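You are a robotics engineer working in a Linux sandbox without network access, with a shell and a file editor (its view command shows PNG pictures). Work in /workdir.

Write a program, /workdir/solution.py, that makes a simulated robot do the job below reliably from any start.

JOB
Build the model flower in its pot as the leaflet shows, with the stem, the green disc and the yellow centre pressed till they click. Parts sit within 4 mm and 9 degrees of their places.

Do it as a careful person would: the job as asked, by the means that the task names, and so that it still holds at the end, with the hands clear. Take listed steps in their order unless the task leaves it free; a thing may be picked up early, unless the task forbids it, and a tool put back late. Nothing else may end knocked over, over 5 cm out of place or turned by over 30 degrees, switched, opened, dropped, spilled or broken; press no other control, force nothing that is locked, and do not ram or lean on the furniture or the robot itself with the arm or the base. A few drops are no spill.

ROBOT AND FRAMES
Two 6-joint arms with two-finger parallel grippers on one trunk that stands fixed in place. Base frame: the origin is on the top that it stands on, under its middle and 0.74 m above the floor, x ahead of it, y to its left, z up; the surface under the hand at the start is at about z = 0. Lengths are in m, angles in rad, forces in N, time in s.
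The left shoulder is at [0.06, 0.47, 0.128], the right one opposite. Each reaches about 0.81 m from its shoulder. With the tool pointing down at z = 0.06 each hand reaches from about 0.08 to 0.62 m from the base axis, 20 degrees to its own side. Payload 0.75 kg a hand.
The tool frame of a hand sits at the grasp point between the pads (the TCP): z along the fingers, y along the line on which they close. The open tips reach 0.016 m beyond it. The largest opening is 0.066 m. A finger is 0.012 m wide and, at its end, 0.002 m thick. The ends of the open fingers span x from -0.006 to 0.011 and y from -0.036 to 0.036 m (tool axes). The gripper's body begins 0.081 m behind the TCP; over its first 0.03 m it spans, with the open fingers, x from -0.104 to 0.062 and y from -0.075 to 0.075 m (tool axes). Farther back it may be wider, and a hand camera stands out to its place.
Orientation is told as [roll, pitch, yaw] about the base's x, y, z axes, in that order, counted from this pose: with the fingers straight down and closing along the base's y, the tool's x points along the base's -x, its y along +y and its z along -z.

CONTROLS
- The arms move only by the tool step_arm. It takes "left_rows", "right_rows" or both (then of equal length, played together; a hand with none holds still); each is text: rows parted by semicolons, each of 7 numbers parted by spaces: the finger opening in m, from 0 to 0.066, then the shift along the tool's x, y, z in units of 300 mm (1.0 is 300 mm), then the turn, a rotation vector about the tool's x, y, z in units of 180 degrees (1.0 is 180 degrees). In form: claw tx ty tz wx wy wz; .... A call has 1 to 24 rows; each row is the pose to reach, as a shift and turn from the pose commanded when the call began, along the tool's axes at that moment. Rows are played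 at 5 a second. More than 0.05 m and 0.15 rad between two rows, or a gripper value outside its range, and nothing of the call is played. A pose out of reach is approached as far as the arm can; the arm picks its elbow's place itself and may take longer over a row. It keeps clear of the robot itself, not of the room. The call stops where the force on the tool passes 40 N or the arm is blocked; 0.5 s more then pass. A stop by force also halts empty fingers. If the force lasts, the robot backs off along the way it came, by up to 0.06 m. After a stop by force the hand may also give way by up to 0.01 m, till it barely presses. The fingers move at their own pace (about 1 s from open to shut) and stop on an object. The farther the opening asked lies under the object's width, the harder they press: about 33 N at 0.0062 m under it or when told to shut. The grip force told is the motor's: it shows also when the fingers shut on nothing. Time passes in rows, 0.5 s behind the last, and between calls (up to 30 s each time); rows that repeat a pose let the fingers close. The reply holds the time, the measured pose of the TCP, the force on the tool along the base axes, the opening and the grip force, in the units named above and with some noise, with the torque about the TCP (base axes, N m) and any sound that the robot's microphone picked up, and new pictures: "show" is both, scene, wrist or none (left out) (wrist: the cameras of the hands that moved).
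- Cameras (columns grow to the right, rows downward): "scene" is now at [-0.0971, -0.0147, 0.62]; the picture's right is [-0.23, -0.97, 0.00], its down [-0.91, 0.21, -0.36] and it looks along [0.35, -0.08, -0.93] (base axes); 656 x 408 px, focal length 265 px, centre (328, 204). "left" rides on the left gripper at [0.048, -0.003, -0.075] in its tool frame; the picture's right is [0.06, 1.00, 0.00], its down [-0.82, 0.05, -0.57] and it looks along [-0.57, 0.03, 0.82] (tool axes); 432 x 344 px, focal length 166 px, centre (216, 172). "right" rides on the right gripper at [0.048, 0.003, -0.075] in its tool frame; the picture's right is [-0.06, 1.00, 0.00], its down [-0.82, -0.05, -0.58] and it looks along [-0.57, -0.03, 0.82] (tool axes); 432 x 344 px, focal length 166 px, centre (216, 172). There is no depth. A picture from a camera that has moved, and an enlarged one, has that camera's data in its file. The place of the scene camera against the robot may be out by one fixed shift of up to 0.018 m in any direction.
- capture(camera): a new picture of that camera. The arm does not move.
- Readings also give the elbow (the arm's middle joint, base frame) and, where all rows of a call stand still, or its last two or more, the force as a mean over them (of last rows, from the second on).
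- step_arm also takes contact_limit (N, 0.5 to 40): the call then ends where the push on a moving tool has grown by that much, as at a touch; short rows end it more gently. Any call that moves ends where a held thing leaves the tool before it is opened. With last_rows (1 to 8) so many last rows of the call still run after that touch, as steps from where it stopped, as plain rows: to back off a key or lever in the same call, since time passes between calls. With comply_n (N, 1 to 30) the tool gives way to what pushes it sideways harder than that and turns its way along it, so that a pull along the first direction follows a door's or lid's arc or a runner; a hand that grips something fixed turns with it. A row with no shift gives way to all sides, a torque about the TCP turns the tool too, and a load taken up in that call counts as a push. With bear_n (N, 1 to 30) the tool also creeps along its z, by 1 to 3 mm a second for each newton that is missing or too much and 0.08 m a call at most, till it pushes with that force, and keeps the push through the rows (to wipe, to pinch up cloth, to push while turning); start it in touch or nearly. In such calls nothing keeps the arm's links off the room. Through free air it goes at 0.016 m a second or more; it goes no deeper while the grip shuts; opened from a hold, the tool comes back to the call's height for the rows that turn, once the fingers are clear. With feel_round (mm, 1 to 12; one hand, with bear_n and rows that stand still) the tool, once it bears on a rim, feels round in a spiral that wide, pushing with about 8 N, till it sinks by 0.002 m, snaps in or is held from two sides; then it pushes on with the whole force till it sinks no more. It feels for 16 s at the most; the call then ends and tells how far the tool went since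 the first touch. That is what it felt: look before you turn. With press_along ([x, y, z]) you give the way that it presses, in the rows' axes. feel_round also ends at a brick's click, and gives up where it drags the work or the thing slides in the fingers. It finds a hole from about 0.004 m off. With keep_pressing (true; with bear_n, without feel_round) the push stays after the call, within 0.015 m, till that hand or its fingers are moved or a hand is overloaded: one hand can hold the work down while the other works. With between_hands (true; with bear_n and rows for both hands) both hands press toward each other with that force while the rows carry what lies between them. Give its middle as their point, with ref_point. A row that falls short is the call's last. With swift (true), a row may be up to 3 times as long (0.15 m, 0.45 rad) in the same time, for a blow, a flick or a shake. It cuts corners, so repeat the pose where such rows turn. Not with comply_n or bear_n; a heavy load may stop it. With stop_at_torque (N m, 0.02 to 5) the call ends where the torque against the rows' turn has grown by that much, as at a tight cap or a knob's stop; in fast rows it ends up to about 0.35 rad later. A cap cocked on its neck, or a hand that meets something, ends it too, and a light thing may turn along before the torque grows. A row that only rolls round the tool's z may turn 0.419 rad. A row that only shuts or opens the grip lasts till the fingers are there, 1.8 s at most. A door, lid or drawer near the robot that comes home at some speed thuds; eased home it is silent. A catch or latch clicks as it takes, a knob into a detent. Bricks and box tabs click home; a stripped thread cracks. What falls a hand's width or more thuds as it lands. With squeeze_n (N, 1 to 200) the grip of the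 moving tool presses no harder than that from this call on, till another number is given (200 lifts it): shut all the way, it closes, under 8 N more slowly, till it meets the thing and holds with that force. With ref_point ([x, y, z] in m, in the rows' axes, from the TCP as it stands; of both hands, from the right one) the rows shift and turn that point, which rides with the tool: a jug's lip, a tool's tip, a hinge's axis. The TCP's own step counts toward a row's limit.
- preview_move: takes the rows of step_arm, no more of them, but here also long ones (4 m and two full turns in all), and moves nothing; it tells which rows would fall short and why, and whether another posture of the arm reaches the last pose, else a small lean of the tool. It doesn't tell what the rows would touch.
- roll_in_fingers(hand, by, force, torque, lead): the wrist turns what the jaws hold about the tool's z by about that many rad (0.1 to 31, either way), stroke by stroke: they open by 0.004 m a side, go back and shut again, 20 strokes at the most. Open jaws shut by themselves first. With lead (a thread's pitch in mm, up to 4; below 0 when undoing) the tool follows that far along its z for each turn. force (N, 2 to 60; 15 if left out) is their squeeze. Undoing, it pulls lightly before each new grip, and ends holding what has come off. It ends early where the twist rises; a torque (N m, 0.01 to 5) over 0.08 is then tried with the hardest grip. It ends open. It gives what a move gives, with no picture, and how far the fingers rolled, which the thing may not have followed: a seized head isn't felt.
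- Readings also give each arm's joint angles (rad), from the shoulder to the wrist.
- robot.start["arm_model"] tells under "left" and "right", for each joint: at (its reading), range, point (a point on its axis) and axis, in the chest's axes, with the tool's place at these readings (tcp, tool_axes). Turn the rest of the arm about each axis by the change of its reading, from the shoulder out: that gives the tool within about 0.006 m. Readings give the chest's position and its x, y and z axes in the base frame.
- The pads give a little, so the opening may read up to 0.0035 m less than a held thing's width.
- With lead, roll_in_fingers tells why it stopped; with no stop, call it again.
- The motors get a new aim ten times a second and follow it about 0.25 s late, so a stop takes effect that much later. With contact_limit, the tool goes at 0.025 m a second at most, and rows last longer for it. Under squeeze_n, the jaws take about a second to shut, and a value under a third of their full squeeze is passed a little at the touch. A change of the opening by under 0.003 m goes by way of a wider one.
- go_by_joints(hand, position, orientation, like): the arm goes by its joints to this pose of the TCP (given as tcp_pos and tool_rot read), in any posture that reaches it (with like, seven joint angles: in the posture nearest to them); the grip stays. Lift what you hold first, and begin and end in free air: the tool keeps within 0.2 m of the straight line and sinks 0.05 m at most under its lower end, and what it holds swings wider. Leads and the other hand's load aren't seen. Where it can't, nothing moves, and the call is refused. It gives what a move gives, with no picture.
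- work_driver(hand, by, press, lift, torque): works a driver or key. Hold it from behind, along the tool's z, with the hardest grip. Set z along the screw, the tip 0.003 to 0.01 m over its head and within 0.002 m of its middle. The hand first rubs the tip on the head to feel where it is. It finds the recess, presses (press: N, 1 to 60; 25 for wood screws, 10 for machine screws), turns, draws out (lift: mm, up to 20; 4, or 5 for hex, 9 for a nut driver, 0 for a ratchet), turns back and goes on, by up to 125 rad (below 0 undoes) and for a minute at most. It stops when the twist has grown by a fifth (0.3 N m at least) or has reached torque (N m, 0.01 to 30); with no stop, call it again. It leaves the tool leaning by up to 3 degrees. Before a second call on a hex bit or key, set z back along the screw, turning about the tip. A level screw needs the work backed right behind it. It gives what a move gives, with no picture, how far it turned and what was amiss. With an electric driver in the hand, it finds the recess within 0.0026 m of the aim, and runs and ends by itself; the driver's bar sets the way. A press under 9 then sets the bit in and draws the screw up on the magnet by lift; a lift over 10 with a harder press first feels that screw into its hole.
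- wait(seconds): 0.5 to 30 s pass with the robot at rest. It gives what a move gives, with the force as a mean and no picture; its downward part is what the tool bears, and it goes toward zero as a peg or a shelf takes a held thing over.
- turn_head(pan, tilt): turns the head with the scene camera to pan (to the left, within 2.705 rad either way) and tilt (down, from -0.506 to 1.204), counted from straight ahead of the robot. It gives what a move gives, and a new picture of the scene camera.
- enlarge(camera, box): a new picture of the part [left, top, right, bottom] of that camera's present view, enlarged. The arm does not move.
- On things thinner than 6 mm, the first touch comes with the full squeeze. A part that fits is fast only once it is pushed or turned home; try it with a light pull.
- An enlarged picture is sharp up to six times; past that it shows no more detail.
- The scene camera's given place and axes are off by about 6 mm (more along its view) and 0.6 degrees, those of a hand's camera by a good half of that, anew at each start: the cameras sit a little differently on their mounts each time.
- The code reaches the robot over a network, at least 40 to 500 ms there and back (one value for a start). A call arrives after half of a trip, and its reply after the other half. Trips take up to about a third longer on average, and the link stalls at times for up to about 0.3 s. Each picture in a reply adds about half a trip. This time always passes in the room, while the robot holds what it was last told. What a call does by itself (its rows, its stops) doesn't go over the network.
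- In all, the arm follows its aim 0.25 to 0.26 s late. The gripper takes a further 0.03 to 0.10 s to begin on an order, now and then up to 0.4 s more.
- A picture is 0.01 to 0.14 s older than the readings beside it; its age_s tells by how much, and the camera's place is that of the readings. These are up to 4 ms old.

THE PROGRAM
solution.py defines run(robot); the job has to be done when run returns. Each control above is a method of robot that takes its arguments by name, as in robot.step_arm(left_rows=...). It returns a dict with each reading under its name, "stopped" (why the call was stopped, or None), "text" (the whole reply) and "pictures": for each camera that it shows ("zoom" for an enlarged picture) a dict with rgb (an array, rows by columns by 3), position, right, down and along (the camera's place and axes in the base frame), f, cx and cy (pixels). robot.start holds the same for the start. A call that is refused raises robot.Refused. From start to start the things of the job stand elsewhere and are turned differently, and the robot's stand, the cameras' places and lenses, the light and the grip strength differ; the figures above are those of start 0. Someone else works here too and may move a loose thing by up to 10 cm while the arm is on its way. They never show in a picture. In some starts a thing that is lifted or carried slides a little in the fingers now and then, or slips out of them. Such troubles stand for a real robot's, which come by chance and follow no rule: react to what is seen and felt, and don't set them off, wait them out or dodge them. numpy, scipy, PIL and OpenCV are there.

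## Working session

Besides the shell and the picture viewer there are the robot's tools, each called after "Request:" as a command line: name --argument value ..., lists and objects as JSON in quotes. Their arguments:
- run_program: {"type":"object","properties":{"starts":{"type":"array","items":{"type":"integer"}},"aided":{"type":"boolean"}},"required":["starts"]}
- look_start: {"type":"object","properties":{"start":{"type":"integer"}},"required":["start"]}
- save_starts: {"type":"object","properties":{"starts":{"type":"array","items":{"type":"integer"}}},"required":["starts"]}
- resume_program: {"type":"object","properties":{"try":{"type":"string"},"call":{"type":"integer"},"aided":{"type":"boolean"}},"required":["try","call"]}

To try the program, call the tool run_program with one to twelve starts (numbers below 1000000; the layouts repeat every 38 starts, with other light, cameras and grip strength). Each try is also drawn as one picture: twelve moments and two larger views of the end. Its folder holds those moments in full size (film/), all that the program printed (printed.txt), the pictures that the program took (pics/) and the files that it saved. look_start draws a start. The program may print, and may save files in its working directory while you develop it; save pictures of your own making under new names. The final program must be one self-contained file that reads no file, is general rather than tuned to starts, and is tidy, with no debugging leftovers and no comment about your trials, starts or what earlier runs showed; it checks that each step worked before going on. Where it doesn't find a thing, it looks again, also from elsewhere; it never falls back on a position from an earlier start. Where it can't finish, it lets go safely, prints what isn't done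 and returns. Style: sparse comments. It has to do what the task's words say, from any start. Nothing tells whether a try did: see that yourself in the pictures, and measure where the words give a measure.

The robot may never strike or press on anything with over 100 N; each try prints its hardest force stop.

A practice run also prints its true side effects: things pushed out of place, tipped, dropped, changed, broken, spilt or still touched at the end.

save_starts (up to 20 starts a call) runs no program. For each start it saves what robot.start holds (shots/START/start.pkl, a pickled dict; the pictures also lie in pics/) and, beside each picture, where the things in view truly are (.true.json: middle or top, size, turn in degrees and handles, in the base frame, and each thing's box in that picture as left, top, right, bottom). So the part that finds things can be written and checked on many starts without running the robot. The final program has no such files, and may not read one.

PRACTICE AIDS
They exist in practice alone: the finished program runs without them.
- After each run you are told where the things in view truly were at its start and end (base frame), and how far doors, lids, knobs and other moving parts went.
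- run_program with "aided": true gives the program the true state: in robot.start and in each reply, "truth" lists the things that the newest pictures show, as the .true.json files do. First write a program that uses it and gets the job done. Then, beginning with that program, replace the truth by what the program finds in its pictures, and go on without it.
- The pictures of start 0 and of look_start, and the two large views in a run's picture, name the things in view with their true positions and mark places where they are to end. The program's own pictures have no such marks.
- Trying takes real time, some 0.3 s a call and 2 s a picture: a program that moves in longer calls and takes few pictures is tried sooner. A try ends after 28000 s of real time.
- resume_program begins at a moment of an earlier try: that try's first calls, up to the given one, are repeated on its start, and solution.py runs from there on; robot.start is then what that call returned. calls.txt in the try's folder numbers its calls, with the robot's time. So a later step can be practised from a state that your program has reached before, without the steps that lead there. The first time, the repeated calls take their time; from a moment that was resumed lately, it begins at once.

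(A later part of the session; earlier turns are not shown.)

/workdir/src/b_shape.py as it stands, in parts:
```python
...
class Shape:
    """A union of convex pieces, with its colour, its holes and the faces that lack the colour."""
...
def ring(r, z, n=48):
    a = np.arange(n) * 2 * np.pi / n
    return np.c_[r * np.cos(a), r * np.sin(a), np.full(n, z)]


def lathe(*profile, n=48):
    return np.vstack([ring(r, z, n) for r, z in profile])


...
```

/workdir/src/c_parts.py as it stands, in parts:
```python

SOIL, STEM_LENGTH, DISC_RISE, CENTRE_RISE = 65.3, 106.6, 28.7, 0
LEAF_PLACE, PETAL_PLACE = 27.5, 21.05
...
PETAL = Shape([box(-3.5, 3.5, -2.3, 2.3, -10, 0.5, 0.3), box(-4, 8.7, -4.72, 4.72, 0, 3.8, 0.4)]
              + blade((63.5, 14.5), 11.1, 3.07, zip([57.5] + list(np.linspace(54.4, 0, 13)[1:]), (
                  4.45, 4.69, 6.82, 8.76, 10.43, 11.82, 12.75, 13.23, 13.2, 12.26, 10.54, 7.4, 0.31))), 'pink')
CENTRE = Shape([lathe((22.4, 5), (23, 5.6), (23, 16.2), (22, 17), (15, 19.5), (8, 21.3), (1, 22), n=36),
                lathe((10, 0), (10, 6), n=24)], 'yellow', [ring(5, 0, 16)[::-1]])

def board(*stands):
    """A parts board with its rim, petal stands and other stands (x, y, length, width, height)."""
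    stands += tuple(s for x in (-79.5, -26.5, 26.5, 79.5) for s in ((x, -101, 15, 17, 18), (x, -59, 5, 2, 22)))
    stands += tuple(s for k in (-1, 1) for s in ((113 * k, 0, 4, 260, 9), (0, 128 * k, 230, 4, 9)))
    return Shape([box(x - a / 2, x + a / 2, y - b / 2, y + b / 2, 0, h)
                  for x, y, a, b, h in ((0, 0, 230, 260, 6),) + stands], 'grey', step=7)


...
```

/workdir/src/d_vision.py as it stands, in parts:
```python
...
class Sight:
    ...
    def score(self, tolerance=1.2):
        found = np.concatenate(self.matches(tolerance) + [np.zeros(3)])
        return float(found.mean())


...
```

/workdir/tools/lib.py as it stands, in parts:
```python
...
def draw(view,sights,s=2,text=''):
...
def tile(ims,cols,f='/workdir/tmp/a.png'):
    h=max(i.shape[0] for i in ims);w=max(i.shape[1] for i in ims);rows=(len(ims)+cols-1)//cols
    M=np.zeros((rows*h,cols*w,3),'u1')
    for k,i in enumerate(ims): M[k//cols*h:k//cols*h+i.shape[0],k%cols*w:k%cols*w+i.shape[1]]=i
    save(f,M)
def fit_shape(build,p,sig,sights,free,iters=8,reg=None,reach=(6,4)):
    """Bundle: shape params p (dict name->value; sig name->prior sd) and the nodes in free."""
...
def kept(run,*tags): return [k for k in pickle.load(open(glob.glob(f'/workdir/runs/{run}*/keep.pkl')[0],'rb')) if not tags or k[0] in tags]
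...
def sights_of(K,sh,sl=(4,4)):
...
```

```bash
cd /workdir && cat exp/dev.py exp/base2.py exp/e7.py tools/lib.py; cat tmp/m5.py
```

```text
import pickle, time, re
np.set_printoptions(precision=3,suppress=True,linewidth=170)
def ps(T): return '%s %s'%((T[:3,3]*1e3).round(1),Rotation.from_matrix(T[:3,:3]).as_euler('xyz',degrees=True).round(1))
def draw(view,sights,text='',s=1):
    im=cv2.resize(np.clip(view.rgb,0,255).astype('u1'),None,fx=s,fy=s,interpolation=cv2.INTER_CUBIC)
    for si in sights:
        if si.view is not view: continue
        for (P,n,e,c),m in zip(si.sets,si.matches()):
            uv=view.pixels(apply(view.seen(si.node),P))
            for a,b in zip(np.clip(uv,-9,3000),m):
                cv2.circle(im,tuple(np.round(((a+0.5)*s-0.5)*16).astype(int).tolist()),int(7*s),(0,60,255) if b>0.5 else (255,0,0),-1,cv2.LINE_AA,4)
    cv2.putText(im,text,(3,26),0,0.45,(0,0,0),3);cv2.putText(im,text,(3,26),0,0.45,(255,255,0),1)
    return im
_n=[0]
def dump(sights,text):
    for v in {id(s.view):s.view for s in sights}.values():
        _n[0]+=1
        cv2.imwrite('o%03d_%s.jpg'%(_n[0],text),draw(v,sights,' '.join('%.2f'%s.score() for s in sights if s.view is v))[...,::-1],[1,88])
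KEEP=[]
def keep(tag,view,**nodes):
    C=view.eye.world
    KEEP.append((tag,dict(rgb=view.rgb.astype('u1'),f=view.f,cx=view.c[0]+.5,cy=view.c[1]+.5,position=C[:3,3],right=C[:3,0],down=C[:3,1],along=C[:3,2]),{k:(n.world if isinstance(n,Node) else n) for k,n in nodes.items()}))
def from_truth(o):
    n=o['name'];c=np.array(o['centre']);R=rot(EZ*o['yaw']*DEG)@rot(EY*o['tilt']*DEG)
    for k,sh in (('pot',POT),('petal',PETAL),('leaflet',LEAFLET),('leaf',LEAF),('stem parts',BOARDS[0]),('blossom parts',BOARDS[1]),('stem',STEM),('disc',DISC),('centre',CENTRE)):
        if k in n: return Node(pose(R,c-R@sh.middle),shape=sh)
class X:
    def __init__(s,robot):
        s.r=robot;s.arms={};s.rng=np.random.default_rng(0);s.t=0
        s.arms={h:Arm(robot,h,s.heard) for h in HANDS}
        for a in s.arms.values(): a.resync()
        s.things=[n for n in map(from_truth,robot.start['truth']) if n]+[Node(shape=MAST)]
        p=robot.start['pictures']['scene'];s.scene=View(p,Node(camera_pose(p)))
    def heard(s,r):
        s.t=r['t'];s.last=r
        for a in s.arms.values(): a.note(r)
        ex=[l for l in r['text'].split('\n') if not re.match(r'(t:|left_|right_|chest|head|truth|left joints|right joints)',l)]
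        if ex: print('   >>',s.t,' | '.join(ex)[:300])
    def of(s,sh): return [n for n in s.things if n.shape is sh]
    def space(s,a,skip=()):
        o=s.arms[OTHER[a.hand]]
        return Space(a,[n for n in s.things if n is not a.held and n not in skip]+o.body+[o.base])
    def go(s,a,T):
        q=ik(a.hand,T); assert q is not None
        a.forget(); a.travel(s.space(a).route(q,s.rng))
    def park(s,a): s.go(a,pose(DOWN,[0.3,0.5*SIDE[a.hand],0.28]))
    def blockers(s): return [n for n in s.things if n.shape not in BOARDS]+[n for a in s.arms.values() for n in a.fingers]
    def calib(s,a):
        S=[]
        for g in (0.066,0.02):
            a.grip(g);v=View(s.r.capture(camera=a.hand)['pictures'][a.hand],a.eye)
            mk=lambda ps,t:Node(parent=a.tool,shape=Shape([(np.array(p)+[0,a.opening*500,0])*[1,k,1] for p in ps for k in (1,-1)],t))
            S.append(Sight(v,mk([WEDGE],'black'),[mk([np.vstack(KNUCKLE[:2])],None)]))
        a.eye.T[:3,3]=[.048,-.003*SIDE[a.hand],-.075]
        fit(S,{a.eye:slack(3,0.4)},(12,8,5,3,3));print('mount',ps(a.eye.T),[round(x.score(),2) for x in S])
    def see(s,a,n,tag,sl=(6,4),wide=0.03):
        v=a.look(n.middle,n.shape.radius+wide*0.7+0.008)
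        if wide: a.tool.T[:3,3]-=best_shifts(v,[n],a.fingers,wide)[0]
        S=[Sight(v,n,s.blockers())];fit(S,{n:slack(*sl),a.tool:slack(6,3)},(20,12,8,5,3) if wide else (10,6,4,3));a.adopt()
        dump(S,tag);keep(tag,v,n=n,tool=a.tool,op=a.opening);print(tag,'%.2f'%S[0].score(),'rel',ps(inv(n.world)@a.tool.T),'err',(a.offset*1e3).round(1),(rotvec(a.twist)/DEG).round(1))
    def pick(s,a,n,G,op,tag,sl=(6,4),**k):
        a.claw=op;s.go(a,n.world@G@shift(z=-0.06));s.see(a,n,tag,sl)
        a.glide(n.world@G@shift(z=-0.02));s.see(a,n,tag,sl,0)
        a.glide(n.world@G,0.008,0.7*MM);s.see(a,n,tag,(1,1),0);print('want',ps(G))
        a.grip(0,**k);print('opening',a.opening,a.squeeze);n.attach(a.tool);a.held=n
        s.inhand(a,tag)
    def inhand(s,a,tag):
        n=a.held;v=a.look(n.middle,n.shape.radius+0.01);S=[Sight(v,n,s.blockers())];fit(S,{n:slack(3,5)},(16,10,6,4,3))
        dump(S,tag+'held');keep(tag+'held',v,n=n,tool=a.tool,op=a.opening);print(tag,'held %.2f'%S[0].score(),ps(inv(n.T)),a.opening)
    def show(s,a,tag,poses):
        for T in poses:
            T=T.copy();T[:3,3]-=T[:3,:3]@apply(a.held.T,a.held.shape.middle)
            if ik(a.hand,T) is None: print('no ik');continue
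            s.go(a,T);v=zoom(s.r,'scene',s.scene,a.held.middle,a.held.shape.radius+0.02);keep(tag,v,n=a.held,tool=a.tool,op=a.opening)
    def post(s,a,seat,G,hover,el):
        o=s.arms[OTHER[a.hand]]
        gh=[a.ghost(ik(a.hand,seat.world@shift(z=z*MM)@G,0),max(a.opening,0.01)) for z in (hover,0,hover+25)]
        sp=Space(o,[n for n in s.things if n is not a.held]+sum(gh,[]))
        q=sp.lookout(apply(seat.world,box(-4,4,-4,4,2,8)*MM-EZ*s.drop),gh[0]+[n for n in s.things if n is not a.held and n.shape in(LEAF,PETAL)],el,s.scene.eye.world[:3,3])
        o.forget();o.travel(s.space(o).route(q,s.rng))
    def watch(s,a,tg,seat,tag,first=False,rad=0.06):
        o=s.arms[OTHER[a.hand]];P=seat.world[:3,3]+EZ*(0.01+0.02*first-s.drop);rad+=0.03*first;H=[a.held]*bool(a.held)
        vo,vs,va=o.look(P,rad),zoom(s.r,'scene',s.scene,P,rad),a.look(a.held.middle,max(a.held.shape.radius,0.05))
        piv=Node(pose(p=P));s.scene.eye.attach(piv);B=s.blockers()+[a.tool]+a.links
        if first:
            print('lock',lock_on([vo],tg,o.tool,B,o.fingers+a.fingers+H,0.03,slack(10,3)),lock_on([vs],tg,piv,B,a.body+H,0.03,slack(15,1)),H and lock_on([vo,vs],H,a.tool,B,a.fingers,0.02,slack(6,3)))
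            a.adopt();o.adopt()
        S=[Sight(v,n,[b for b in B if v.eye.parent is not b]) for v in (vo,vs,va) for n in tg+H]
        fr={o.tool:slack(3,1),piv:slack(3,0.3),a.tool:slack(3,1.5)}
        if H: fr[a.held]=slack(2,3)
        fit(S,fr,(16,10,6,4,3));s.scene.eye.attach(None);a.adopt();o.adopt()
        dump(S,tag)
        for v in (vo,vs,va): keep(tag,v,n=a.held,tg=tg[0],tool=a.tool,op=a.opening)
        print(tag,' '.join('%.2f'%x.score() for x in S),ps(inv(seat.world)@(a.held or a.tool).world),'e',(a.offset*1e3).round(1),(rotvec(a.twist)/DEG).round(1),'F',a.force)
    def tip(s,a,seat,L): return ((apply(a.held.world,[0,0,-L*MM])-seat.world[:3,3])*1e3).round(2)
    def insert(s,a,seat,tg,L,tip,el,tag,home=-3,drop=0):
        s.drop=drop
        s.go(a,s.at(a,seat,L+22));s.post(a,seat,inv(a.held.T),L+3,el);s.watch(a,tg,seat,tag+'over',True)
        for k in range(6):
            a.glide(s.at(a,seat,L+3),0.005,1*MM);s.watch(a,tg,seat,tag+'hov');e=s.tip(a,seat,tip);print('  tip',e)
            if norm(e[:2])>1.2 and k<3: continue
            a.glide(s.at(a,seat,L-8),0.001);print('  read',s.tip(a,seat,tip));s.watch(a,tg,seat,tag+'dn')
            if (inv(seat.world)@a.held.world)[2,3]<(L-2.5)*MM: break
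        a.glide(s.at(a,seat,home),0.002);s.watch(a,tg,seat,tag+'home')
    def release(s,a,d=0.006):
        a.glide(a.tool.T);a.grip(a.opening+d);n=a.held;n.attach(None);a.held=None;a.glide(a.tool.T@shift(z=-0.04),0.006)
    def check(s,a,n,tg,seat,tag):
        o=s.arms[OTHER[a.hand]];P=n.middle;V=[o.look(P,.08),zoom(s.r,'scene',s.scene,P,.08)];B=s.blockers()+[a.tool]+a.links
        piv=Node(pose(p=P));s.scene.eye.attach(piv)
        S=[Sight(v,m,B) for v in V for m in tg+[n]];fit(S,{n:slack(3,4),o.tool:slack(1,.3),piv:slack(1,.1)},(16,10,6,4,3));s.scene.eye.attach(None);dump(S,tag)
        for v in V: keep(tag,v,n=n,tg=tg[0],tool=a.tool,op=a.opening)
        print(tag,' '.join('%.2f'%x.score() for x in S),ps(inv(seat.world)@n.world))
    def press(s,a,n,P,forces,th=25):
        out=unit((P-shoulder(a.hand))*[1,1,0]);ap=out*np.sin(th*DEG)-EZ*np.cos(th*DEG)
        T=grasp(P/MM,np.cross(EZ,out),ap,0);U=shift(z=0.025)@T
        a.claw=0.05;s.go(a,U);s.see(a,n,'pre',(.01,.01),0.02);a.grip(0.001);a.glide(shift(z=0.004)@T,0.005,1*MM)
        for f in forces:
            a.push(T,f);q=a.q;d=ik(a.hand,a.command,0)-q-sag_and_play(a.hand,q)[0];tau=jacobian(a.hand,q).T@np.r_[a.force,s.last[a.hand+'_moment']]
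            print('push',f,'F',a.force,'moved',((apply(a.tool.T,TIP)-P)*1e3).round(1),'lead',(d*1e3).round(0),'tau',tau.round(2))
            a.glide(shift(z=0.004)@T,0.005,1*MM)
        a.glide(U)
    def at(s,a,seat,z,d=(0,0)): return seat.world@shift(d[0]*MM,d[1]*MM,z*MM)@inv(a.held.T)
    def save(s): pickle.dump(KEEP,open('keep.pkl','wb'))
def lean(th,az=0): return -rot(EZ*az*DEG)@np.array([np.sin(th*DEG),0,np.cos(th*DEG)])
def best(x,a,n,Gs,op,seats,op2=None):
    sp=x.space(a,[n]);out=[]
    for G in Gs:
        T=n.world@G
        if ik(a.hand,T,0.1) is None or ik(a.hand,T@shift(z=-0.06),0.1) is None: continue
        r=sp.hand_room(T,op)
        for S in seats:
            q=ik(a.hand,S.world@shift(z=0.04)@G,0.1)
            if q is not None: r2=sp.hand_room(S.world@G,op2 or op);out.append((min(r,r2,0.004)-0.001*abs(q[3])-0.0003*abs(q[5]),G,S,r,r2))
    o=max(out,key=lambda o:o[0]);print('room',o[3:],len(out));return o[1:3]
def run(robot):
    st=dict(robot.turn_head(pan=0,tilt=0.9))
    for h in HANDS: st['pictures'][h]=robot.capture(camera=h)['pictures'][h]
    robot.start=st;x=X(robot)
    try:
        a,b=x.arms['left'],x.arms['right'];x.calib(a);x.calib(b);d=x.of(DISC)[0]
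        seats=[Node(turn(EZ,k*np.pi/4)@shift(PETAL_PLACE*MM),d) for k in range(8)]
        for p,sg,t in zip(x.of(PETAL)[0:3],(1,-1,-1),(-40,35,35)):
            G,seat=best(x,a,p,[grasp((2,0,2),sg*EY,lean(t),3)],0.025,seats,0.013);seats.remove(seat)
            x.pick(a,p,G,0.025,'petal');a.glide(shift(z=0.05)@a.tool.T,0.006);x.inhand(a,'petal')
            if sg==1: x.show(a,'petalshow',[pose(rot(EX*-80*DEG)@rot(EZ*r*DEG)@DOWN,[0.15,0.05,0.33]) for r in (130,80,-30)])
            x.insert(a,seat,[d],10,10,28,'petal',0);x.release(a,0.004);x.check(a,p,[d],seat,'petalrel')
        c=x.of(CENTRE)[0]
        G,seat=best(x,a,c,[grasp((0,0,12),s*rot(EZ*az*DEG)@EY,lean(30,az),4) for az in range(0,360,30) for s in (1,-1)],0.066,[Node(turn(EZ,k*np.pi/4),d) for k in range(8)])
        x.pick(a,c,G,0.066,'centre');a.glide(shift(z=0.05)@a.tool.T,0.006);x.inhand(a,'centre');x.park(b)
        x.show(a,'centreshow',[pose(rot(EZ*-y*DEG)@rot(EX*-r*DEG)@rot(EZ*-k*DEG)@DOWN,[0.15,0.08,0.38]) for r,y,k in ((80,0,130),(100,10,110),(120,25,90),(140,40,90))])
    finally: x.save()
_run=run
def run(robot):
    try: _run(robot)
    except Exception:
        import traceback;print(traceback.format_exc()[-600:])
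    print(' '*2600)
import glob,pickle,json,sys,time,os
for _f in sorted(glob.glob('/workdir/src/*.py')): exec(compile(open(_f).read(),_f,'exec'))
np.set_printoptions(precision=3,suppress=True,linewidth=170)
def pics(run):
    L=pickle.load(open(f'/workdir/runs/{run}/log.pkl','rb'))
    return [(l[1],list(l[3]['pictures'].values())[0],l[5],l) for l in L if l[3].get('pictures')]
def loadpic(f):
    p=json.load(open(f[:-4]+'.json')); p['rgb']=cv2.imread(f)[...,::-1].copy(); return p
def save(f,im): cv2.imwrite(f,im[...,::-1])
def draw(view,sights,s=2,text=''):
    im=cv2.resize(np.clip(view.rgb,0,255).astype('u1'),None,fx=s,fy=s,interpolation=cv2.INTER_CUBIC)
    for si in sights:
        if si.view is not view: continue
        for (P,n,e,c),m in zip(si.sets,si.matches()):
            uv=view.pixels(apply(view.seen(si.node),P))
            for a,b in zip(uv,m):
                cv2.circle(im,tuple(np.round(((a+0.5)*s-0.5)*16).astype(int)),int(7*s),(0,60,255) if b>0.5 else (255,0,0),-1,cv2.LINE_AA,4)
    if text:
        cv2.putText(im,text,(3,14),0,0.45,(0,0,0),3);cv2.putText(im,text,(3,14),0,0.45,(255,255,0),1)
    return im
def tile(ims,cols,f='/workdir/tmp/a.png'):
    h=max(i.shape[0] for i in ims);w=max(i.shape[1] for i in ims);rows=(len(ims)+cols-1)//cols
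    M=np.zeros((rows*h,cols*w,3),'u1')
    for k,i in enumerate(ims): M[k//cols*h:k//cols*h+i.shape[0],k%cols*w:k%cols*w+i.shape[1]]=i
    save(f,M)
def fit_shape(build,p,sig,sights,free,iters=8,reg=None,reach=(6,4)):
    """Bundle: shape params p (dict name->value; sig name->prior sd) and the nodes in free."""
    names=[n for n in sig]; p0=dict(p); prior={n:n.T.copy() for n in free}; nodes=list(free)
    for it in range(iters):
        sh=build(p)
        for s in sights: s.node.shape=sh
        fit(sights,free,reach if it<iters-3 else (4,3),prior)
        # tie points to shape edges
        allv=lambda sh:np.vstack(sh.pieces+sh.holes)
        V=allv(sh); dV=[(allv(build({**p,n:p[n]+0.01}))-V)/0.01 for n in names]
        rows=[];rs=[]
        for s in sights:
            loops=[P for P,_ in s.view.hulls(s.node)]+sh.holes
            A=np.vstack(loops);B=np.vstack([np.roll(P,-1,0) for P in loops])
            ia=np.linalg.norm(A[:,None]-V,axis=2).argmin(1);ib=np.linalg.norm(B[:,None]-V,axis=2).argmin(1)
            C=s.view.eye.world;N0=s.node.world
            for (P,nm,e,c),err in zip(s.sets,s.errors()):
                t=np.clip(((P[:,None]-A)*(B-A)).sum(2)/(((B-A)**2).sum(1)+1e-15),0,1)
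                k=np.linalg.norm(A+t[...,None]*(B-A)-P[:,None],axis=2).argmin(1);t=t[np.arange(len(P)),k][:,None]
                Xw=apply(N0,P);cc=apply(inv(C),Xw)
                pull=(np.c_[nm,-(nm*cc[:,:2]).sum(1)/cc[:,2]]*s.view.f/cc[:,2:])@C[:3,:3].T
                J=np.zeros((len(P),len(names)+6*len(nodes)))
                for j,d in enumerate(dV): J[:,j]=((pull@N0[:3,:3])*(d[ia[k]]*(1-t)+d[ib[k]]*t)).sum(1)
                for j,n in enumerate(nodes):
                    sg=s.node.follows(n)-s.view.eye.follows(n)
                    if sg: N=n.world;J[:,len(names)+6*j:len(names)+6*j+6]=sg*np.c_[pull@N[:3,:3],np.cross(Xw-N[:3,3],pull)@N[:3,:3]]
                w=np.sqrt(c)/(1+(err/(3 if it<iters-3 else 1.2))**2)/0.7
                rows.append(J*w[:,None]);rs.append(err*w)
        M=len(names)+6*len(nodes)
        for j,n in enumerate(names):
            r=np.zeros((1,M));r[0,j]=1/sig[n];rows.append(r);rs.append([(p[n]-p0[n])/sig[n]])
        for j,n in enumerate(nodes):
            r=np.zeros((6,M));r[:,len(names)+6*j:len(names)+6*j+6]=free[n];rows.append(r);rs.append(free[n]@step_of(prior[n],n.T))
        if reg:
            r0=reg(p);r=np.zeros((len(r0),M))
            for j,n in enumerate(names): r[:,j]=(reg({**p,n:p[n]+0.01})-r0)/0.01
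            rows.append(r);rs.append(r0)
        J=np.vstack(rows);r=np.concatenate(rs);cov=np.linalg.inv(J.T@J);d=-cov@J.T@r
        for j,n in enumerate(names): p[n]+=d[j]
        for j,n in enumerate(nodes): e=d[len(names)+6*j:][:6];n.T=n.T@pose(rot(e[3:]),e[:3])
    sh=build(p)
    for s in sights: s.node.shape=sh
    fit(sights,free,(3,),prior)
    print(' '.join('%s=%.2f(%.2f)'%(n,p[n],np.sqrt(cov[j,j])) for j,n in enumerate(names)))
    print('scores',[round(s.score(),2) for s in sights],'med err',[round(float(np.median(np.abs(np.concatenate(s.errors())))),2) for s in sights])
    return p
def ps(T): return '%s %s'%((T[:3,3]*1e3).round(1),Rotation.from_matrix(T[:3,:3]).as_euler('xyz',degrees=True).round(1))
def start(P,sh,T0,yaws=(0,),sl=(20,10)):
    S=[];free={}
    for q in P:
        v=View(q,Node(camera_pose(q))); best=None
        for y in yaws:
            n=Node(T0@turn(EZ,y*DEG),shape=sh); n.T[:3,3]+=best_shifts(v,[n],[],0.03)[0]; s=Sight(v,n)
            fit([s],{n:slack(sl[0],sl[1]/2)},(20,12,8,5,4))
            if best is None or s.score()>best.score(): best=s
        S.append(best);free[best.node]=slack(*sl)
    return S,free
def crop(s,S=None,k=1.1,text=''):
    im=draw(s.view,S or [s],k);c=int(s.view.project(s.node.middle)[0]*k);w=int(432*k);x=np.clip(c-w//2,0,im.shape[1]-w);im=im[:,x:x+w].copy()
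    cv2.putText(im,text,(3,14),0,0.45,(0,0,0),3);cv2.putText(im,text,(3,14),0,0.45,(255,255,0),1);return im

def kept(run,*tags): return [k for k in pickle.load(open(glob.glob(f'/workdir/runs/{run}*/keep.pkl')[0],'rb')) if not tags or k[0] in tags]
def fingers_of(k): return [Node(k[2]['tool']@shift(y=s*k[2]['op']/2),shape=FINGERS[s]) for s in (1,-1)]
def sights_of(K,sh,sl=(4,4)):
    S=[];free={}
    for k in K:
        v=View(k[1],Node(camera_pose(k[1])));n=Node(k[2]['n'],shape=sh);F=fingers_of(k)
        if 'show' in k[0]:
            piv=Node(n.world);v.eye.attach(piv);lock_on([v],[n],piv,F,[],0.03,slack(15,4))
        s=Sight(v,n,F,3*MM if 'show' in k[0] else .6*MM);fit([s],{n:slack(*sl)});S.append(s);free[n]=slack(*sl)
    return S,free
exec(open('tools/lib.py').read());exec(open('tools/builders.py').read())
K=kept('016','leafshow','leaf','leafheld');S,free=sights_of(K,LEAF)
for q in pics('006_start0'):
    if q[0]=='leaf':
        t=[o for o in pickle.load(open('tmp/allt.pkl','rb'))[0] if o['name']=='model leaf'];C=camera_pose(q[1]);t=min(t,key=lambda o:norm(C[:3,3]-o['centre']))
        R=rot(EZ*t['yaw']*DEG)@rot(EY*50*DEG);s,f=start([q[1]],LEAF,pose(R,t['centre']-R@LEAF.middle),sl=(8,6));S+=s;free.update(f)
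def leaf(p): return Shape([box(-p['a'],p['a'],-p['b'],p['b'],-p['L'],0.5,0.6),box(p['x0'],p['x1'],-p['w'],p['w'],0,p['h'],p['bv'])]+blade((p['xe'],p['ze']),p['ang'],p['t'],[((1-s)*86,p['w%d'%i]) for i,s in enumerate(SS)]),'green')
pl['x0']=-7
def reg(p):
    a=p['ang']*DEG;w=np.array([p['w%d'%i] for i in range(13)])
    return np.r_[(p['xe']+p['t']*np.sin(a)-p['x0']-79)/0.1,(p['ze']+p['L']-83)/0.1,np.diff(np.diff(w)/np.diff(SS*86))/0.25]
fit_shape(leaf,pl,dict(a=1,b=1,L=2,x0=2,x1=2,w=1,h=2,t=1,ang=3,xe=3,ze=3,**{'w%d'%i:2 for i in range(12)}),S,free,10,reg,(10,6,4))
A=[cv2.resize(draw(s.view,[s],1.3),None,fx=.7,fy=.7,interpolation=cv2.INTER_AREA) for s in (S[5],S[7])]
K=kept('016','discshow','disc');S,free=sights_of(K,DISC)
pd.update(R=29,t=11.8,sr=21.05,sl=7.95,sw=5.55,hr=12,hr2=9)
for s in S[-2:]:
    s.node.shape=disc(pd);T0=s.node.T.copy();r=[]
    for y in range(-45,45,9):
        s.node.T=T0@turn(EZ,y*DEG);fit([s],{s.node:slack(3,[8,8,1])});r.append(s.matches()[1].mean())
    print(np.round(r,2));s.node.T=T0@turn(EZ,(np.argmax(r)*9-45)*DEG)
fit_shape(disc,pd,dict(t=1,pr=.5,ph=1,hr=2,hr2=2,hh=1,so=1,bv=.3,sl=.3,sw=.3,sr=.3),S,free)
A+=[cv2.resize(draw(s.view,[s],1.3),None,fx=.7,fy=.7,interpolation=cv2.INTER_AREA) for s in S[-3:-1]]
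tile(A,2)
```

```bash
cd /workdir && cat exp/e5.py; cat > tmp/m6.py <<'E'
exec(open('tools/lib.py').read());exec(open('tools/builders.py').read())
K=kept('020','centreshow','centre','centreheld');print([k[0] for k in K])
tile([cv2.resize(k[1]['rgb'],None,fx=.75,fy=.75,interpolation=cv2.INTER_AREA) for k in K],3)
E
rm -f tmp/a.png; python tmp/m6.py
```

```text
def best(x,a,n,Gs,op,seats,op2=None):
    sp=x.space(a,[n]);out=[]
    for G in Gs:
        T=n.world@G
        if ik(a.hand,T,0.1) is None or ik(a.hand,T@shift(z=-0.06),0.1) is None: continue
        r=sp.hand_room(T,op)
        for S in seats:
            q=ik(a.hand,S.world@shift(z=0.04)@G,0.1)
            if q is not None: r2=sp.hand_room(S.world@G,op2 or op);out.append((min(r,r2,0.004)-0.001*abs(q[3])-0.0003*abs(q[5]),G,S,r,r2))
    o=max(out,key=lambda o:o[0]);print('room',o[3:],len(out));return o[1:3]
def run(robot):
    x=X(robot)
    try:
        a,b=x.arms['left'],x.arms['right'];x.park(b);x.calib(a);x.calib(b);pot=x.of(POT)[0];st=x.of(STEM)[0]
        p=robot.turn_head(pan=0,tilt=0.85)['pictures']['scene'];x.scene=View(p,Node(camera_pose(p)))
        seats=[Node(shift(z=SOIL*MM)@turn(EZ,k*np.pi/2),pot) for k in range(4)]
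        Gs=[grasp((0,0,60),s*rot(EZ*az*DEG)@EY,lean(45,az),7) for az in range(0,360,30) for s in (1,-1)]
        G,seat=best(x,a,st,[G for G in Gs if G[2,0]>0],0.04,seats)
        x.pick(a,st,G,0.04,'stem',(3,[.3,.3,2]))
        a.glide(shift(z=0.05)@a.tool.T,0.006);x.inhand(a,'stem')
        x.insert(a,seat,[pot],16,16,28,'stem');x.release(a,0.015);x.check(a,st,[pot],seat,'stemrel')
        x.press(a,st,apply(st.world,[0,0,0.118]),(3,7,11,16));x.check(a,st,[pot],seat,'stempressed')
        st.put(seat.world);x.park(b)
        lf=x.of(LEAF)[0];seats=[Node(turn(EZ,k*np.pi)@shift(LEAF_PLACE*MM,0,SOIL*MM),pot) for k in range(2)]
        G,seat=best(x,a,lf,[grasp((0,0,10),s*EY,lean(t),3) for s in (1,-1) for t in (0,3,6)],0.025,seats,0.015)
        x.pick(a,lf,G,0.04,'leaf')
        a.glide(shift(z=0.05)@a.tool.T,0.006);x.inhand(a,'leaf')
        x.insert(a,seat,[pot,st],15.3,15.3,28,'leaf',3);x.release(a,0.03);x.check(a,lf,[pot,st],seat,'leafrel')
        x.park(a)
        d=x.of(DISC)[0];seats=[Node(shift(z=(STEM_LENGTH+DISC_RISE)*MM)@turn(EZ,k*np.pi/2),st) for k in range(4)]
        G,seat=best(x,b,d,[grasp((0,0,5),s*rot(EZ*az*DEG)@EY,lean(15,az),3) for az in range(0,360,30) for s in (1,-1)],0.025,seats)
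        x.pick(b,d,G,0.025,'disc');b.glide(shift(z=0.05)@b.tool.T,0.006);x.inhand(b,'disc')
        x.insert(b,seat,[st,pot],12,28.7,5,'disc',drop=0.023);x.release(b);x.check(b,d,[pot,st],seat,'discrel')
        x.press(b,d,apply(d.world,[0,0,0.0095]),(3,7,11,16));x.check(b,d,[pot,st],seat,'discpressed');x.park(b)
        seats=[Node(turn(EZ,k*np.pi/4)@shift(PETAL_PLACE*MM),d) for k in range(8)]
        for p,sg in zip(x.of(PETAL)[1:3],(1,-1)):
            G,seat=best(x,a,p,[grasp((2,0,2),sg*EY,lean(t),3) for t in (0,15)],0.025,seats,0.013);seats.remove(seat)
            x.pick(a,p,G,0.025,'petal');a.glide(shift(z=0.05)@a.tool.T,0.006);x.inhand(a,'petal')
            if sg==1: x.show(a,'petalshow',[pose(rot(EX*-80*DEG)@rot(EZ*r*DEG)@DOWN,[0.15,0.05,0.33]) for r in (130,80,-30)])
            x.insert(a,seat,[d],10,10,28,'petal',0);x.release(a,0.004);x.check(a,p,[d],seat,'petalrel')
        c=x.of(CENTRE)[0]
        G,seat=best(x,a,c,[grasp((0,0,12),s*rot(EZ*az*DEG)@EY,lean(20,az),4) for az in range(0,360,30) for s in (1,-1)],0.066,[Node(turn(EZ,k*np.pi/4),d) for k in range(8)])
        x.pick(a,c,G,0.066,'centre');a.glide(shift(z=0.05)@a.tool.T,0.006);x.inhand(a,'centre');x.park(b)
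        x.show(a,'centreshow',[pose(rot(EZ*-y*DEG)@rot(EX*-r*DEG)@rot(EZ*-k*DEG)@DOWN,[0.15,0.08,0.38]) for r,y,k in ((80,0,130),(100,10,110),(120,25,90),(140,40,90))])
    finally: x.save()
_run=run
def run(robot):
    try: _run(robot)
    except Exception:
        import traceback;print(traceback.format_exc()[-600:])
    print(' '*2600)
['centre', 'centre', 'centre', 'centreheld', 'centreheld', 'centreshow', 'centreshow', 'centreshow', 'centreshow']
```

View /workdir/tmp/a.png

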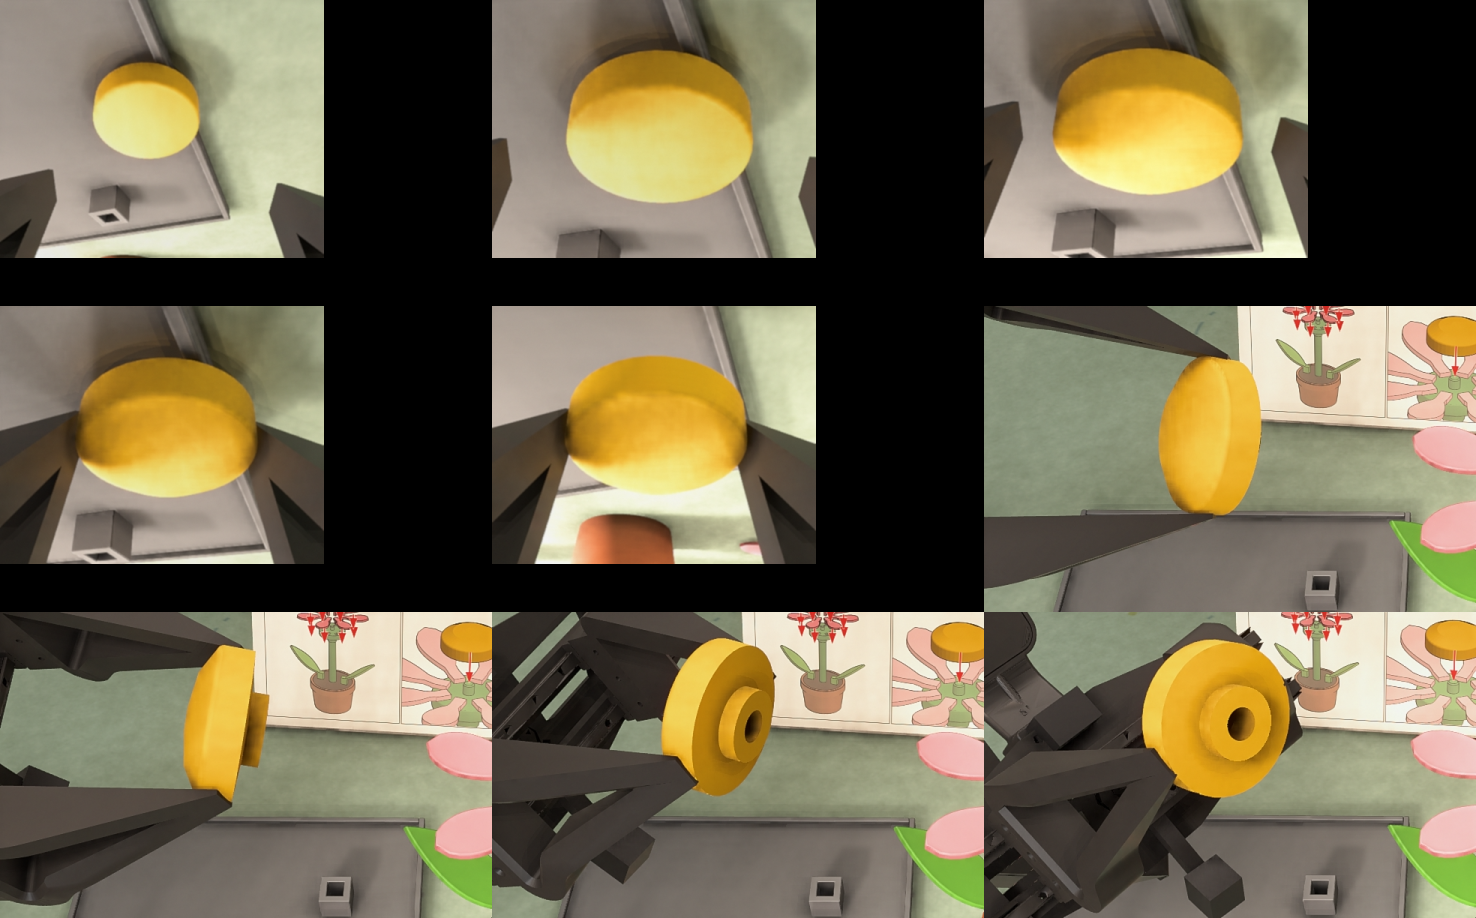

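```bash
cd /workdir && cat tools/builders.py; python - <<'E'
import pickle
t=pickle.load(open('tmp/allt.pkl','rb'))
for o in t[0]: print({k:v for k,v in o.items() if k!='box'})
E
cat > tmp/m6.py <<'E'
exec(open('tools/lib.py').read());exec(open('tools/builders.py').read())
K=kept('020','centreshow','centre','centreheld');S,free=sights_of(K,CENTRE)
def cen(p): return Shape([lathe((p['hr'],0),(p['hr'],p['z0']+.5),n=24),lathe((23,p['z0']),(23,p['z1']),(21.5,p['z2']),(16,p['z3']),(9,p['z4']),(1,22),n=36)],'yellow',[ring(p['so'],0,16)[::-1]])
p=dict(hr=10.5,z0=6,z1=16,z2=17.5,z3=20,z4=21.5,so=4.8)
fit_shape(cen,p,dict(hr=2,z0=2,z1=2,z2=1,z3=1,z4=.4,so=1),S,free,12,None,(10,6,4))
tile([cv2.resize(draw(s.view,[s],1.3),None,fx=.6,fy=.6,interpolation=cv2.INTER_AREA) for s in S[3:]],3)
K=kept('020','petalshow','petal');S,free=sights_of(K,PETAL);print([round(s.score(),2) for s in S])
tile([cv2.resize(draw(s.view,[s],1.3),None,fx=.6,fy=.6,interpolation=cv2.INTER_AREA) for s in S[1:10]],3,'tmp/b.png')
E
rm -f tmp/a.png; python tmp/m6.py
```

```text
def disc(p): return Shape([lathe((p['R']-p['bv'],0),(p['R'],-p['bv']),(p['R'],-p['t']+p['bv']),(p['R']-p['bv'],-p['t'])),lathe((p['pr'],0),(p['pr'],p['ph']-1),(p['pr']-1,p['ph']),n=20),lathe((p['hr'],-p['t']),(p['hr2'],-p['hh']),n=24)],'green',[slot(p['sr'],p['sl'],p['sw'],0,k*np.pi/4) for k in range(8)]+[slot(0,p['so'],p['so'],-p['hh'])[::-1]])
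pd=dict(R=29,bv=0.6,t=12,pr=4.5,ph=10,sr=21,sl=8,sw=5.6,hr=10,hr2=10,hh=28,so=9)
def pot(p): return Shape([lathe((p['R']-p['bv'],66),(p['R'],66-p['bv']),(p['R'],p['zr'])),lathe((p['r1'],p['zr']),(p['r0'],0))],'clay',[slot(0,p['h'],p['h'],p['zs'])]+[slot(p['sr'],p['sl'],p['sw'],p['zs'],a) for a in (0,np.pi)])
pp=dict(R=49,bv=0.7,zr=51,r1=46,r0=38,h=11,zs=64,sr=28,sl=11,sw=7)
def petal(p):
    a=p['ang']*DEG
    return Shape([box(-p['a'],p['a'],-p['b'],p['b'],-p['L'],0.5,0.3),box(p['x0'],p['x1'],-p['w'],p['w'],0,p['h'],0.4)]+blade((p['xe'],p['ze']),p['ang'],p['t'],[((1-i/12)*p['len'],p['w%d'%i]) for i in range(13)]),'pink')
pe=dict(a=3.5,b=2.3,L=10,x0=-4,x1=8.4,w=4.75,h=4,t=3,ang=11,len=57,xe=63.5,ze=14.5)
for i,w in enumerate([4.3,4.3,6,8.2,10.2,11.7,12.8,13.4,13.2,12.2,10.3,7,0.3]): pe['w%d'%i]=w
SS=np.array([0,0.05,0.11,0.18,0.26,0.34,0.42,0.5,0.58,0.67,0.78,0.89,1])
def leaf(p):
    a=p['ang']*DEG
    return Shape([box(-p['a'],p['a'],-p['b'],p['b'],-p['L'],0.5,0.5),box(-p['x1'],p['x1'],-p['w'],p['w'],0,p['h'],p['bv'])]+blade((p['xe'],p['ze']),p['ang'],p['t'],[((1-s)*86,p['w%d'%i]) for i,s in enumerate(SS)]),'green')
pl=dict(a=5,b=3,L=15,x1=7,w=5,h=16,bv=1,t=2.5,ang=40,xe=70,ze=69)
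for i,w in enumerate([4,5,8,11,14,16,17,17,16,14,11,6,0.3]): pl['w%d'%i]=w
def stem(p): return Shape([lathe((8-p['bv'],0),(8,p['bv']),(8,p['H']-p['bv']),(8-p['bv'],p['H']),n=32),box(-p['a'],p['a'],-p['a'],p['a'],-p['L'],1,p['tb']),box(-p['c'],p['c'],-p['c'],p['c'],p['H']-1,134-p['L'],p['tb'])],'green')
pst=dict(bv=0.5,H=104,a=5,L=16,c=4,tb=0.6)
def centre(p): return Shape([lathe((22.4,p['z0']),(23,p['z0']+0.6),(23,p['z1']-0.8),(22,p['z1']),(15,p['z2']),(8,p['z3']),(1,22)),lathe((p['hr'],0),(p['hr'],p['z0']+1),n=24)],'yellow',[ring(p['so'],0,16)[::-1]])
pc=dict(z0=5,z1=17,z2=19.5,z3=21.3,hr=10,so=5)
{'name': 'weighted flower pot', 'centre': [0.384, 0.051, 0.033], 'size': [0.098, 0.098, 0.066], 'yaw': 91.0, 'tilt': 0, 'foot_top_z': [0.0, 0.066]}
{'name': 'model petal', 'centre': [0.114, 0.305, 0.003], 'size': [0.068, 0.027, 0.024], 'yaw': 97.0, 'tilt': 18, 'foot_top_z': [-0.019, 0.025]}
{'name': 'model petal', 'centre': [0.292, 0.205, 0.009], 'size': [0.068, 0.027, 0.024], 'yaw': 88.0, 'tilt': 18, 'foot_top_z': [-0.013, 0.031]}
{'name': 'model petal', 'centre': [0.402, 0.281, 0.009], 'size': [0.068, 0.027, 0.024], 'yaw': 5.0, 'tilt': 18, 'foot_top_z': [-0.013, 0.031]}
{'name': 'model petal', 'centre': [0.226, 0.09, 0.003], 'size': [0.068, 0.027, 0.024], 'yaw': 177.0, 'tilt': 18, 'foot_top_z': [-0.019, 0.025]}
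{'name': 'model petal', 'centre': [0.292, -0.217, 0.009], 'size': [0.068, 0.027, 0.024], 'yaw': -20.0, 'tilt': 18, 'foot_top_z': [-0.013, 0.031]}
{'name': 'model petal', 'centre': [0.103, -0.164, 0.003], 'size': [0.068, 0.027, 0.024], 'yaw': -94.0, 'tilt': 18, 'foot_top_z': [-0.019, 0.025]}
{'name': 'model petal', 'centre': [0.428, -0.328, 0.006], 'size': [0.068, 0.027, 0.024], 'yaw': -93.0, 'tilt': 23, 'foot_top_z': [-0.018, 0.031]}
{'name': 'model petal', 'centre': [0.292, -0.056, 0.003], 'size': [0.068, 0.027, 0.024], 'yaw': 160.0, 'tilt': 18, 'foot_top_z': [-0.019, 0.025]}
{'name': 'model leaf', 'centre': [0.113, 0.081, 0.005], 'size': [0.079, 0.034, 0.083], 'yaw': -37.0, 'tilt': 50, 'foot_top_z': [-0.052, 0.063]}
{'name': 'model leaf', 'centre': [0.402, -0.414, 0.005], 'size': [0.079, 0.034, 0.083], 'yaw': -8.0, 'tilt': 50, 'foot_top_z': [-0.052, 0.063]}
{'name': 'model stem', 'centre': [0.39, 0.215, 0.075], 'size': [0.016, 0.016, 0.134], 'yaw': -90.0, 'tilt': 0, 'foot_top_z': [0.008, 0.142]}
{'name': 'slotted blossom disc', 'centre': [0.444, -0.14, 0.025], 'size': [0.058, 0.058, 0.038], 'yaw': -56.0, 'tilt': 0, 'foot_top_z': [0.006, 0.044]}
{'name': 'yellow flower centre', 'centre': [0.187, 0.281, 0.013], 'size': [0.046, 0.046, 0.022], 'yaw': 93.0, 'tilt': 10, 'foot_top_z': [-0.002, 0.028]}
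{'name': 'stem parts board', 'centre': [0.33, 0.275, 0.012], 'size': [0.23, 0.26, 0.024], 'yaw': -90.0, 'tilt': 0, 'foot_top_z': [0.0, 0.024]}
{'name': 'blossom parts board', 'centre': [0.33, -0.195, 0.012], 'size': [0.23, 0.26, 0.024], 'yaw': -90.0, 'tilt': 0, 'foot_top_z': [0.0, 0.024]}
hr=10.92(0.06) z0=6.06(0.04) z1=15.57(0.05) z2=16.86(0.05) z3=20.10(0.05) z4=21.23(0.08) so=4.99(0.02)
scores [0.76, 0.78, 0.81, 0.84, 0.83, 0.95, 0.83, 0.95, 0.97] med err [0.13, 0.19, 0.26, 0.38, 0.28, 0.18, 0.32, 0.16, 0.16]
[0.93, 0.91, 0.92, 0.86, 0.89, 0.78, 0.8, 0.81, 0.79, 0.89, 0.82, 0.74]
```

View /workdir/tmp/a.png

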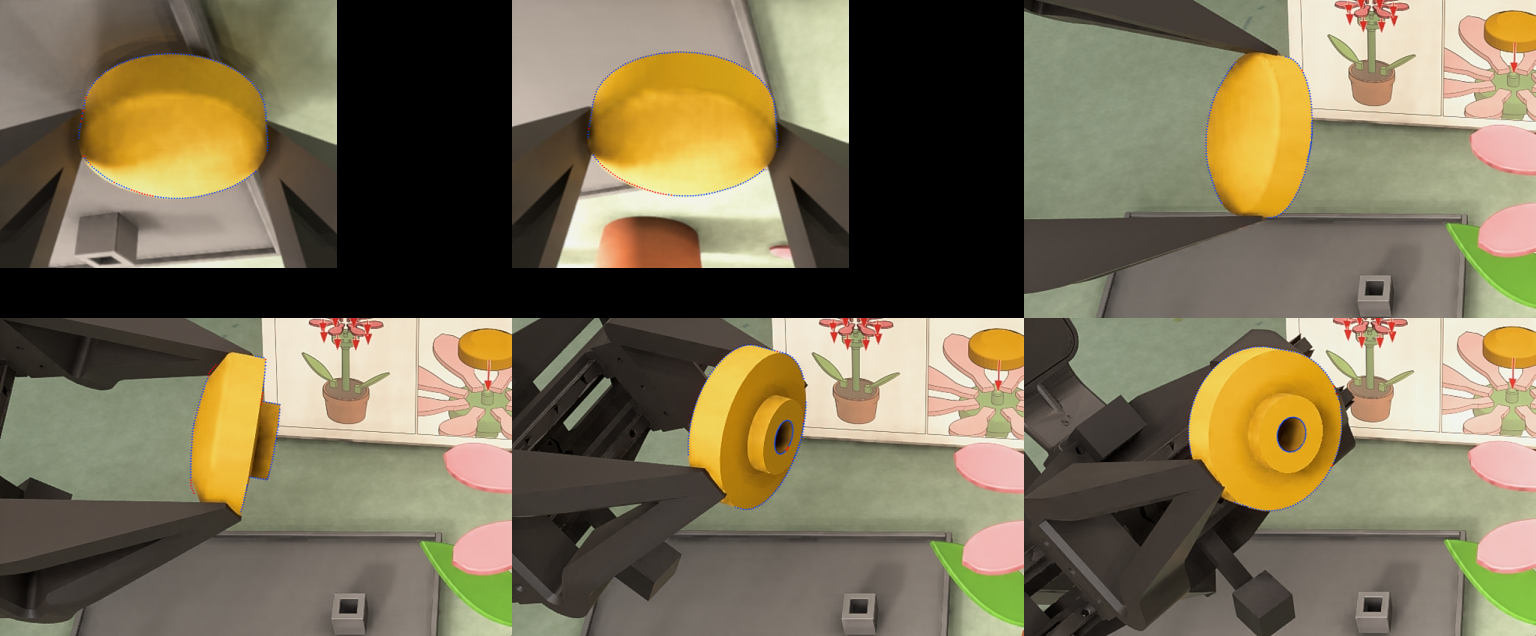

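View /workdir/tmp/b.png

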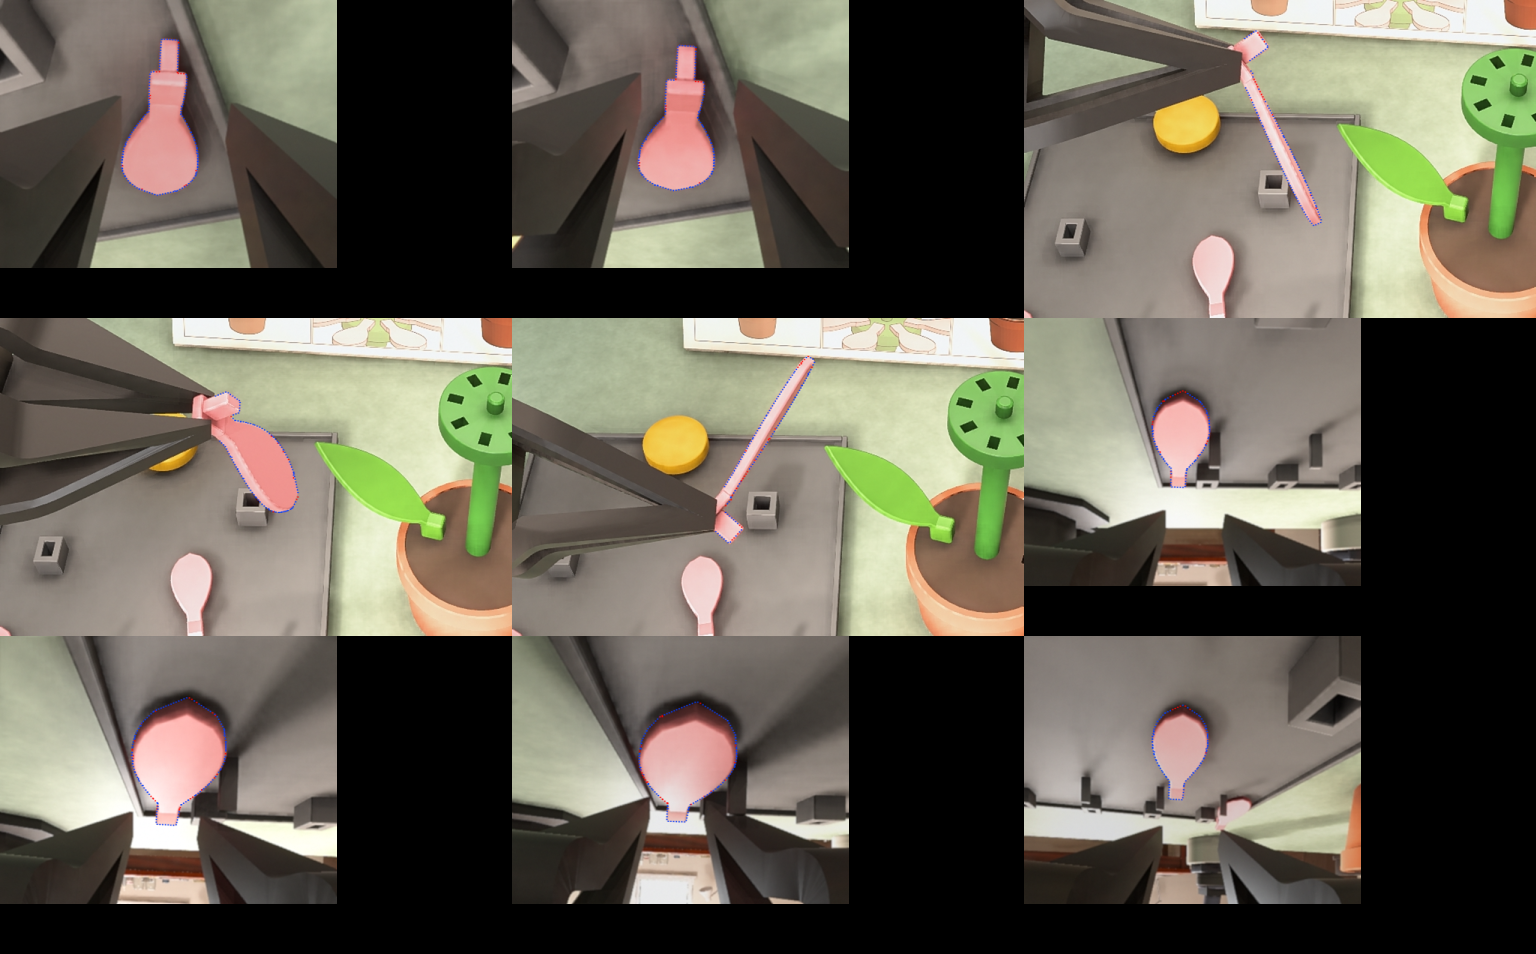

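```bash
cd /workdir && python - <<'E'
s=open('src/c_parts.py').read()
i=s.index('CENTRE = Shape');j=s.index('def board')
s=s[:i]+"""CENTRE = Shape([lathe((10.95, 0), (10.95, 6.5), n=24),
                lathe((23, 6), (23, 15.6), (21.5, 16.9), (16, 20), (9, 21.3), (1, 22), n=36)],
               'yellow', [ring(5, 0, 16)[::-1]])


"""+s[j:]
s=s.replace("SOIL, STEM_LENGTH, DISC_RISE, CENTRE_RISE = 65.3, 106.6, 28.7, 0","SOIL, STEM_LENGTH, DISC_RISE = 65.3, 106.6, 28.7")
open('src/c_parts.py','w').write(s)
E
tail -45 runs/020_start7/calls.txt | cut -c1-110
```

```text
264 420.6 s enlarge
265 425.2 s step_arm
266 426.8 s step_arm
267 427.1 s enlarge
268 427.8 s enlarge
269 428.4 s enlarge
270 431.3 s step_arm
271 432.9 s step_arm
272 433.3 s enlarge
273 433.9 s enlarge
274 434.6 s enlarge
275 438.4 s step_arm
276 438.9 s enlarge
277 439.4 s enlarge
278 440.1 s enlarge
279 442.4 s step_arm
280 442.9 s enlarge
281 443.5 s enlarge
282 444.2 s enlarge
283 446.0 s step_arm
284 447.6 s step_arm
285 450.3 s step_arm
286 450.8 s enlarge
287 451.5 s enlarge
288 455.5 s step_arm
289 455.9 s enlarge
290 458.3 s step_arm
291 458.8 s enlarge
292 460.9 s step_arm
293 462.4 s step_arm
294 464.0 s step_arm
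295 464.4 s enlarge
296 466.6 s step_arm
297 467.0 s enlarge
298 470.4 s step_arm
299 470.8 s enlarge
300 474.8 s step_arm
301 479.0 s step_arm
302 479.4 s enlarge
303 481.9 s step_arm
304 482.4 s enlarge
305 484.9 s step_arm
306 485.4 s enlarge
307 487.6 s step_arm
308 488.1 s enlarge
```

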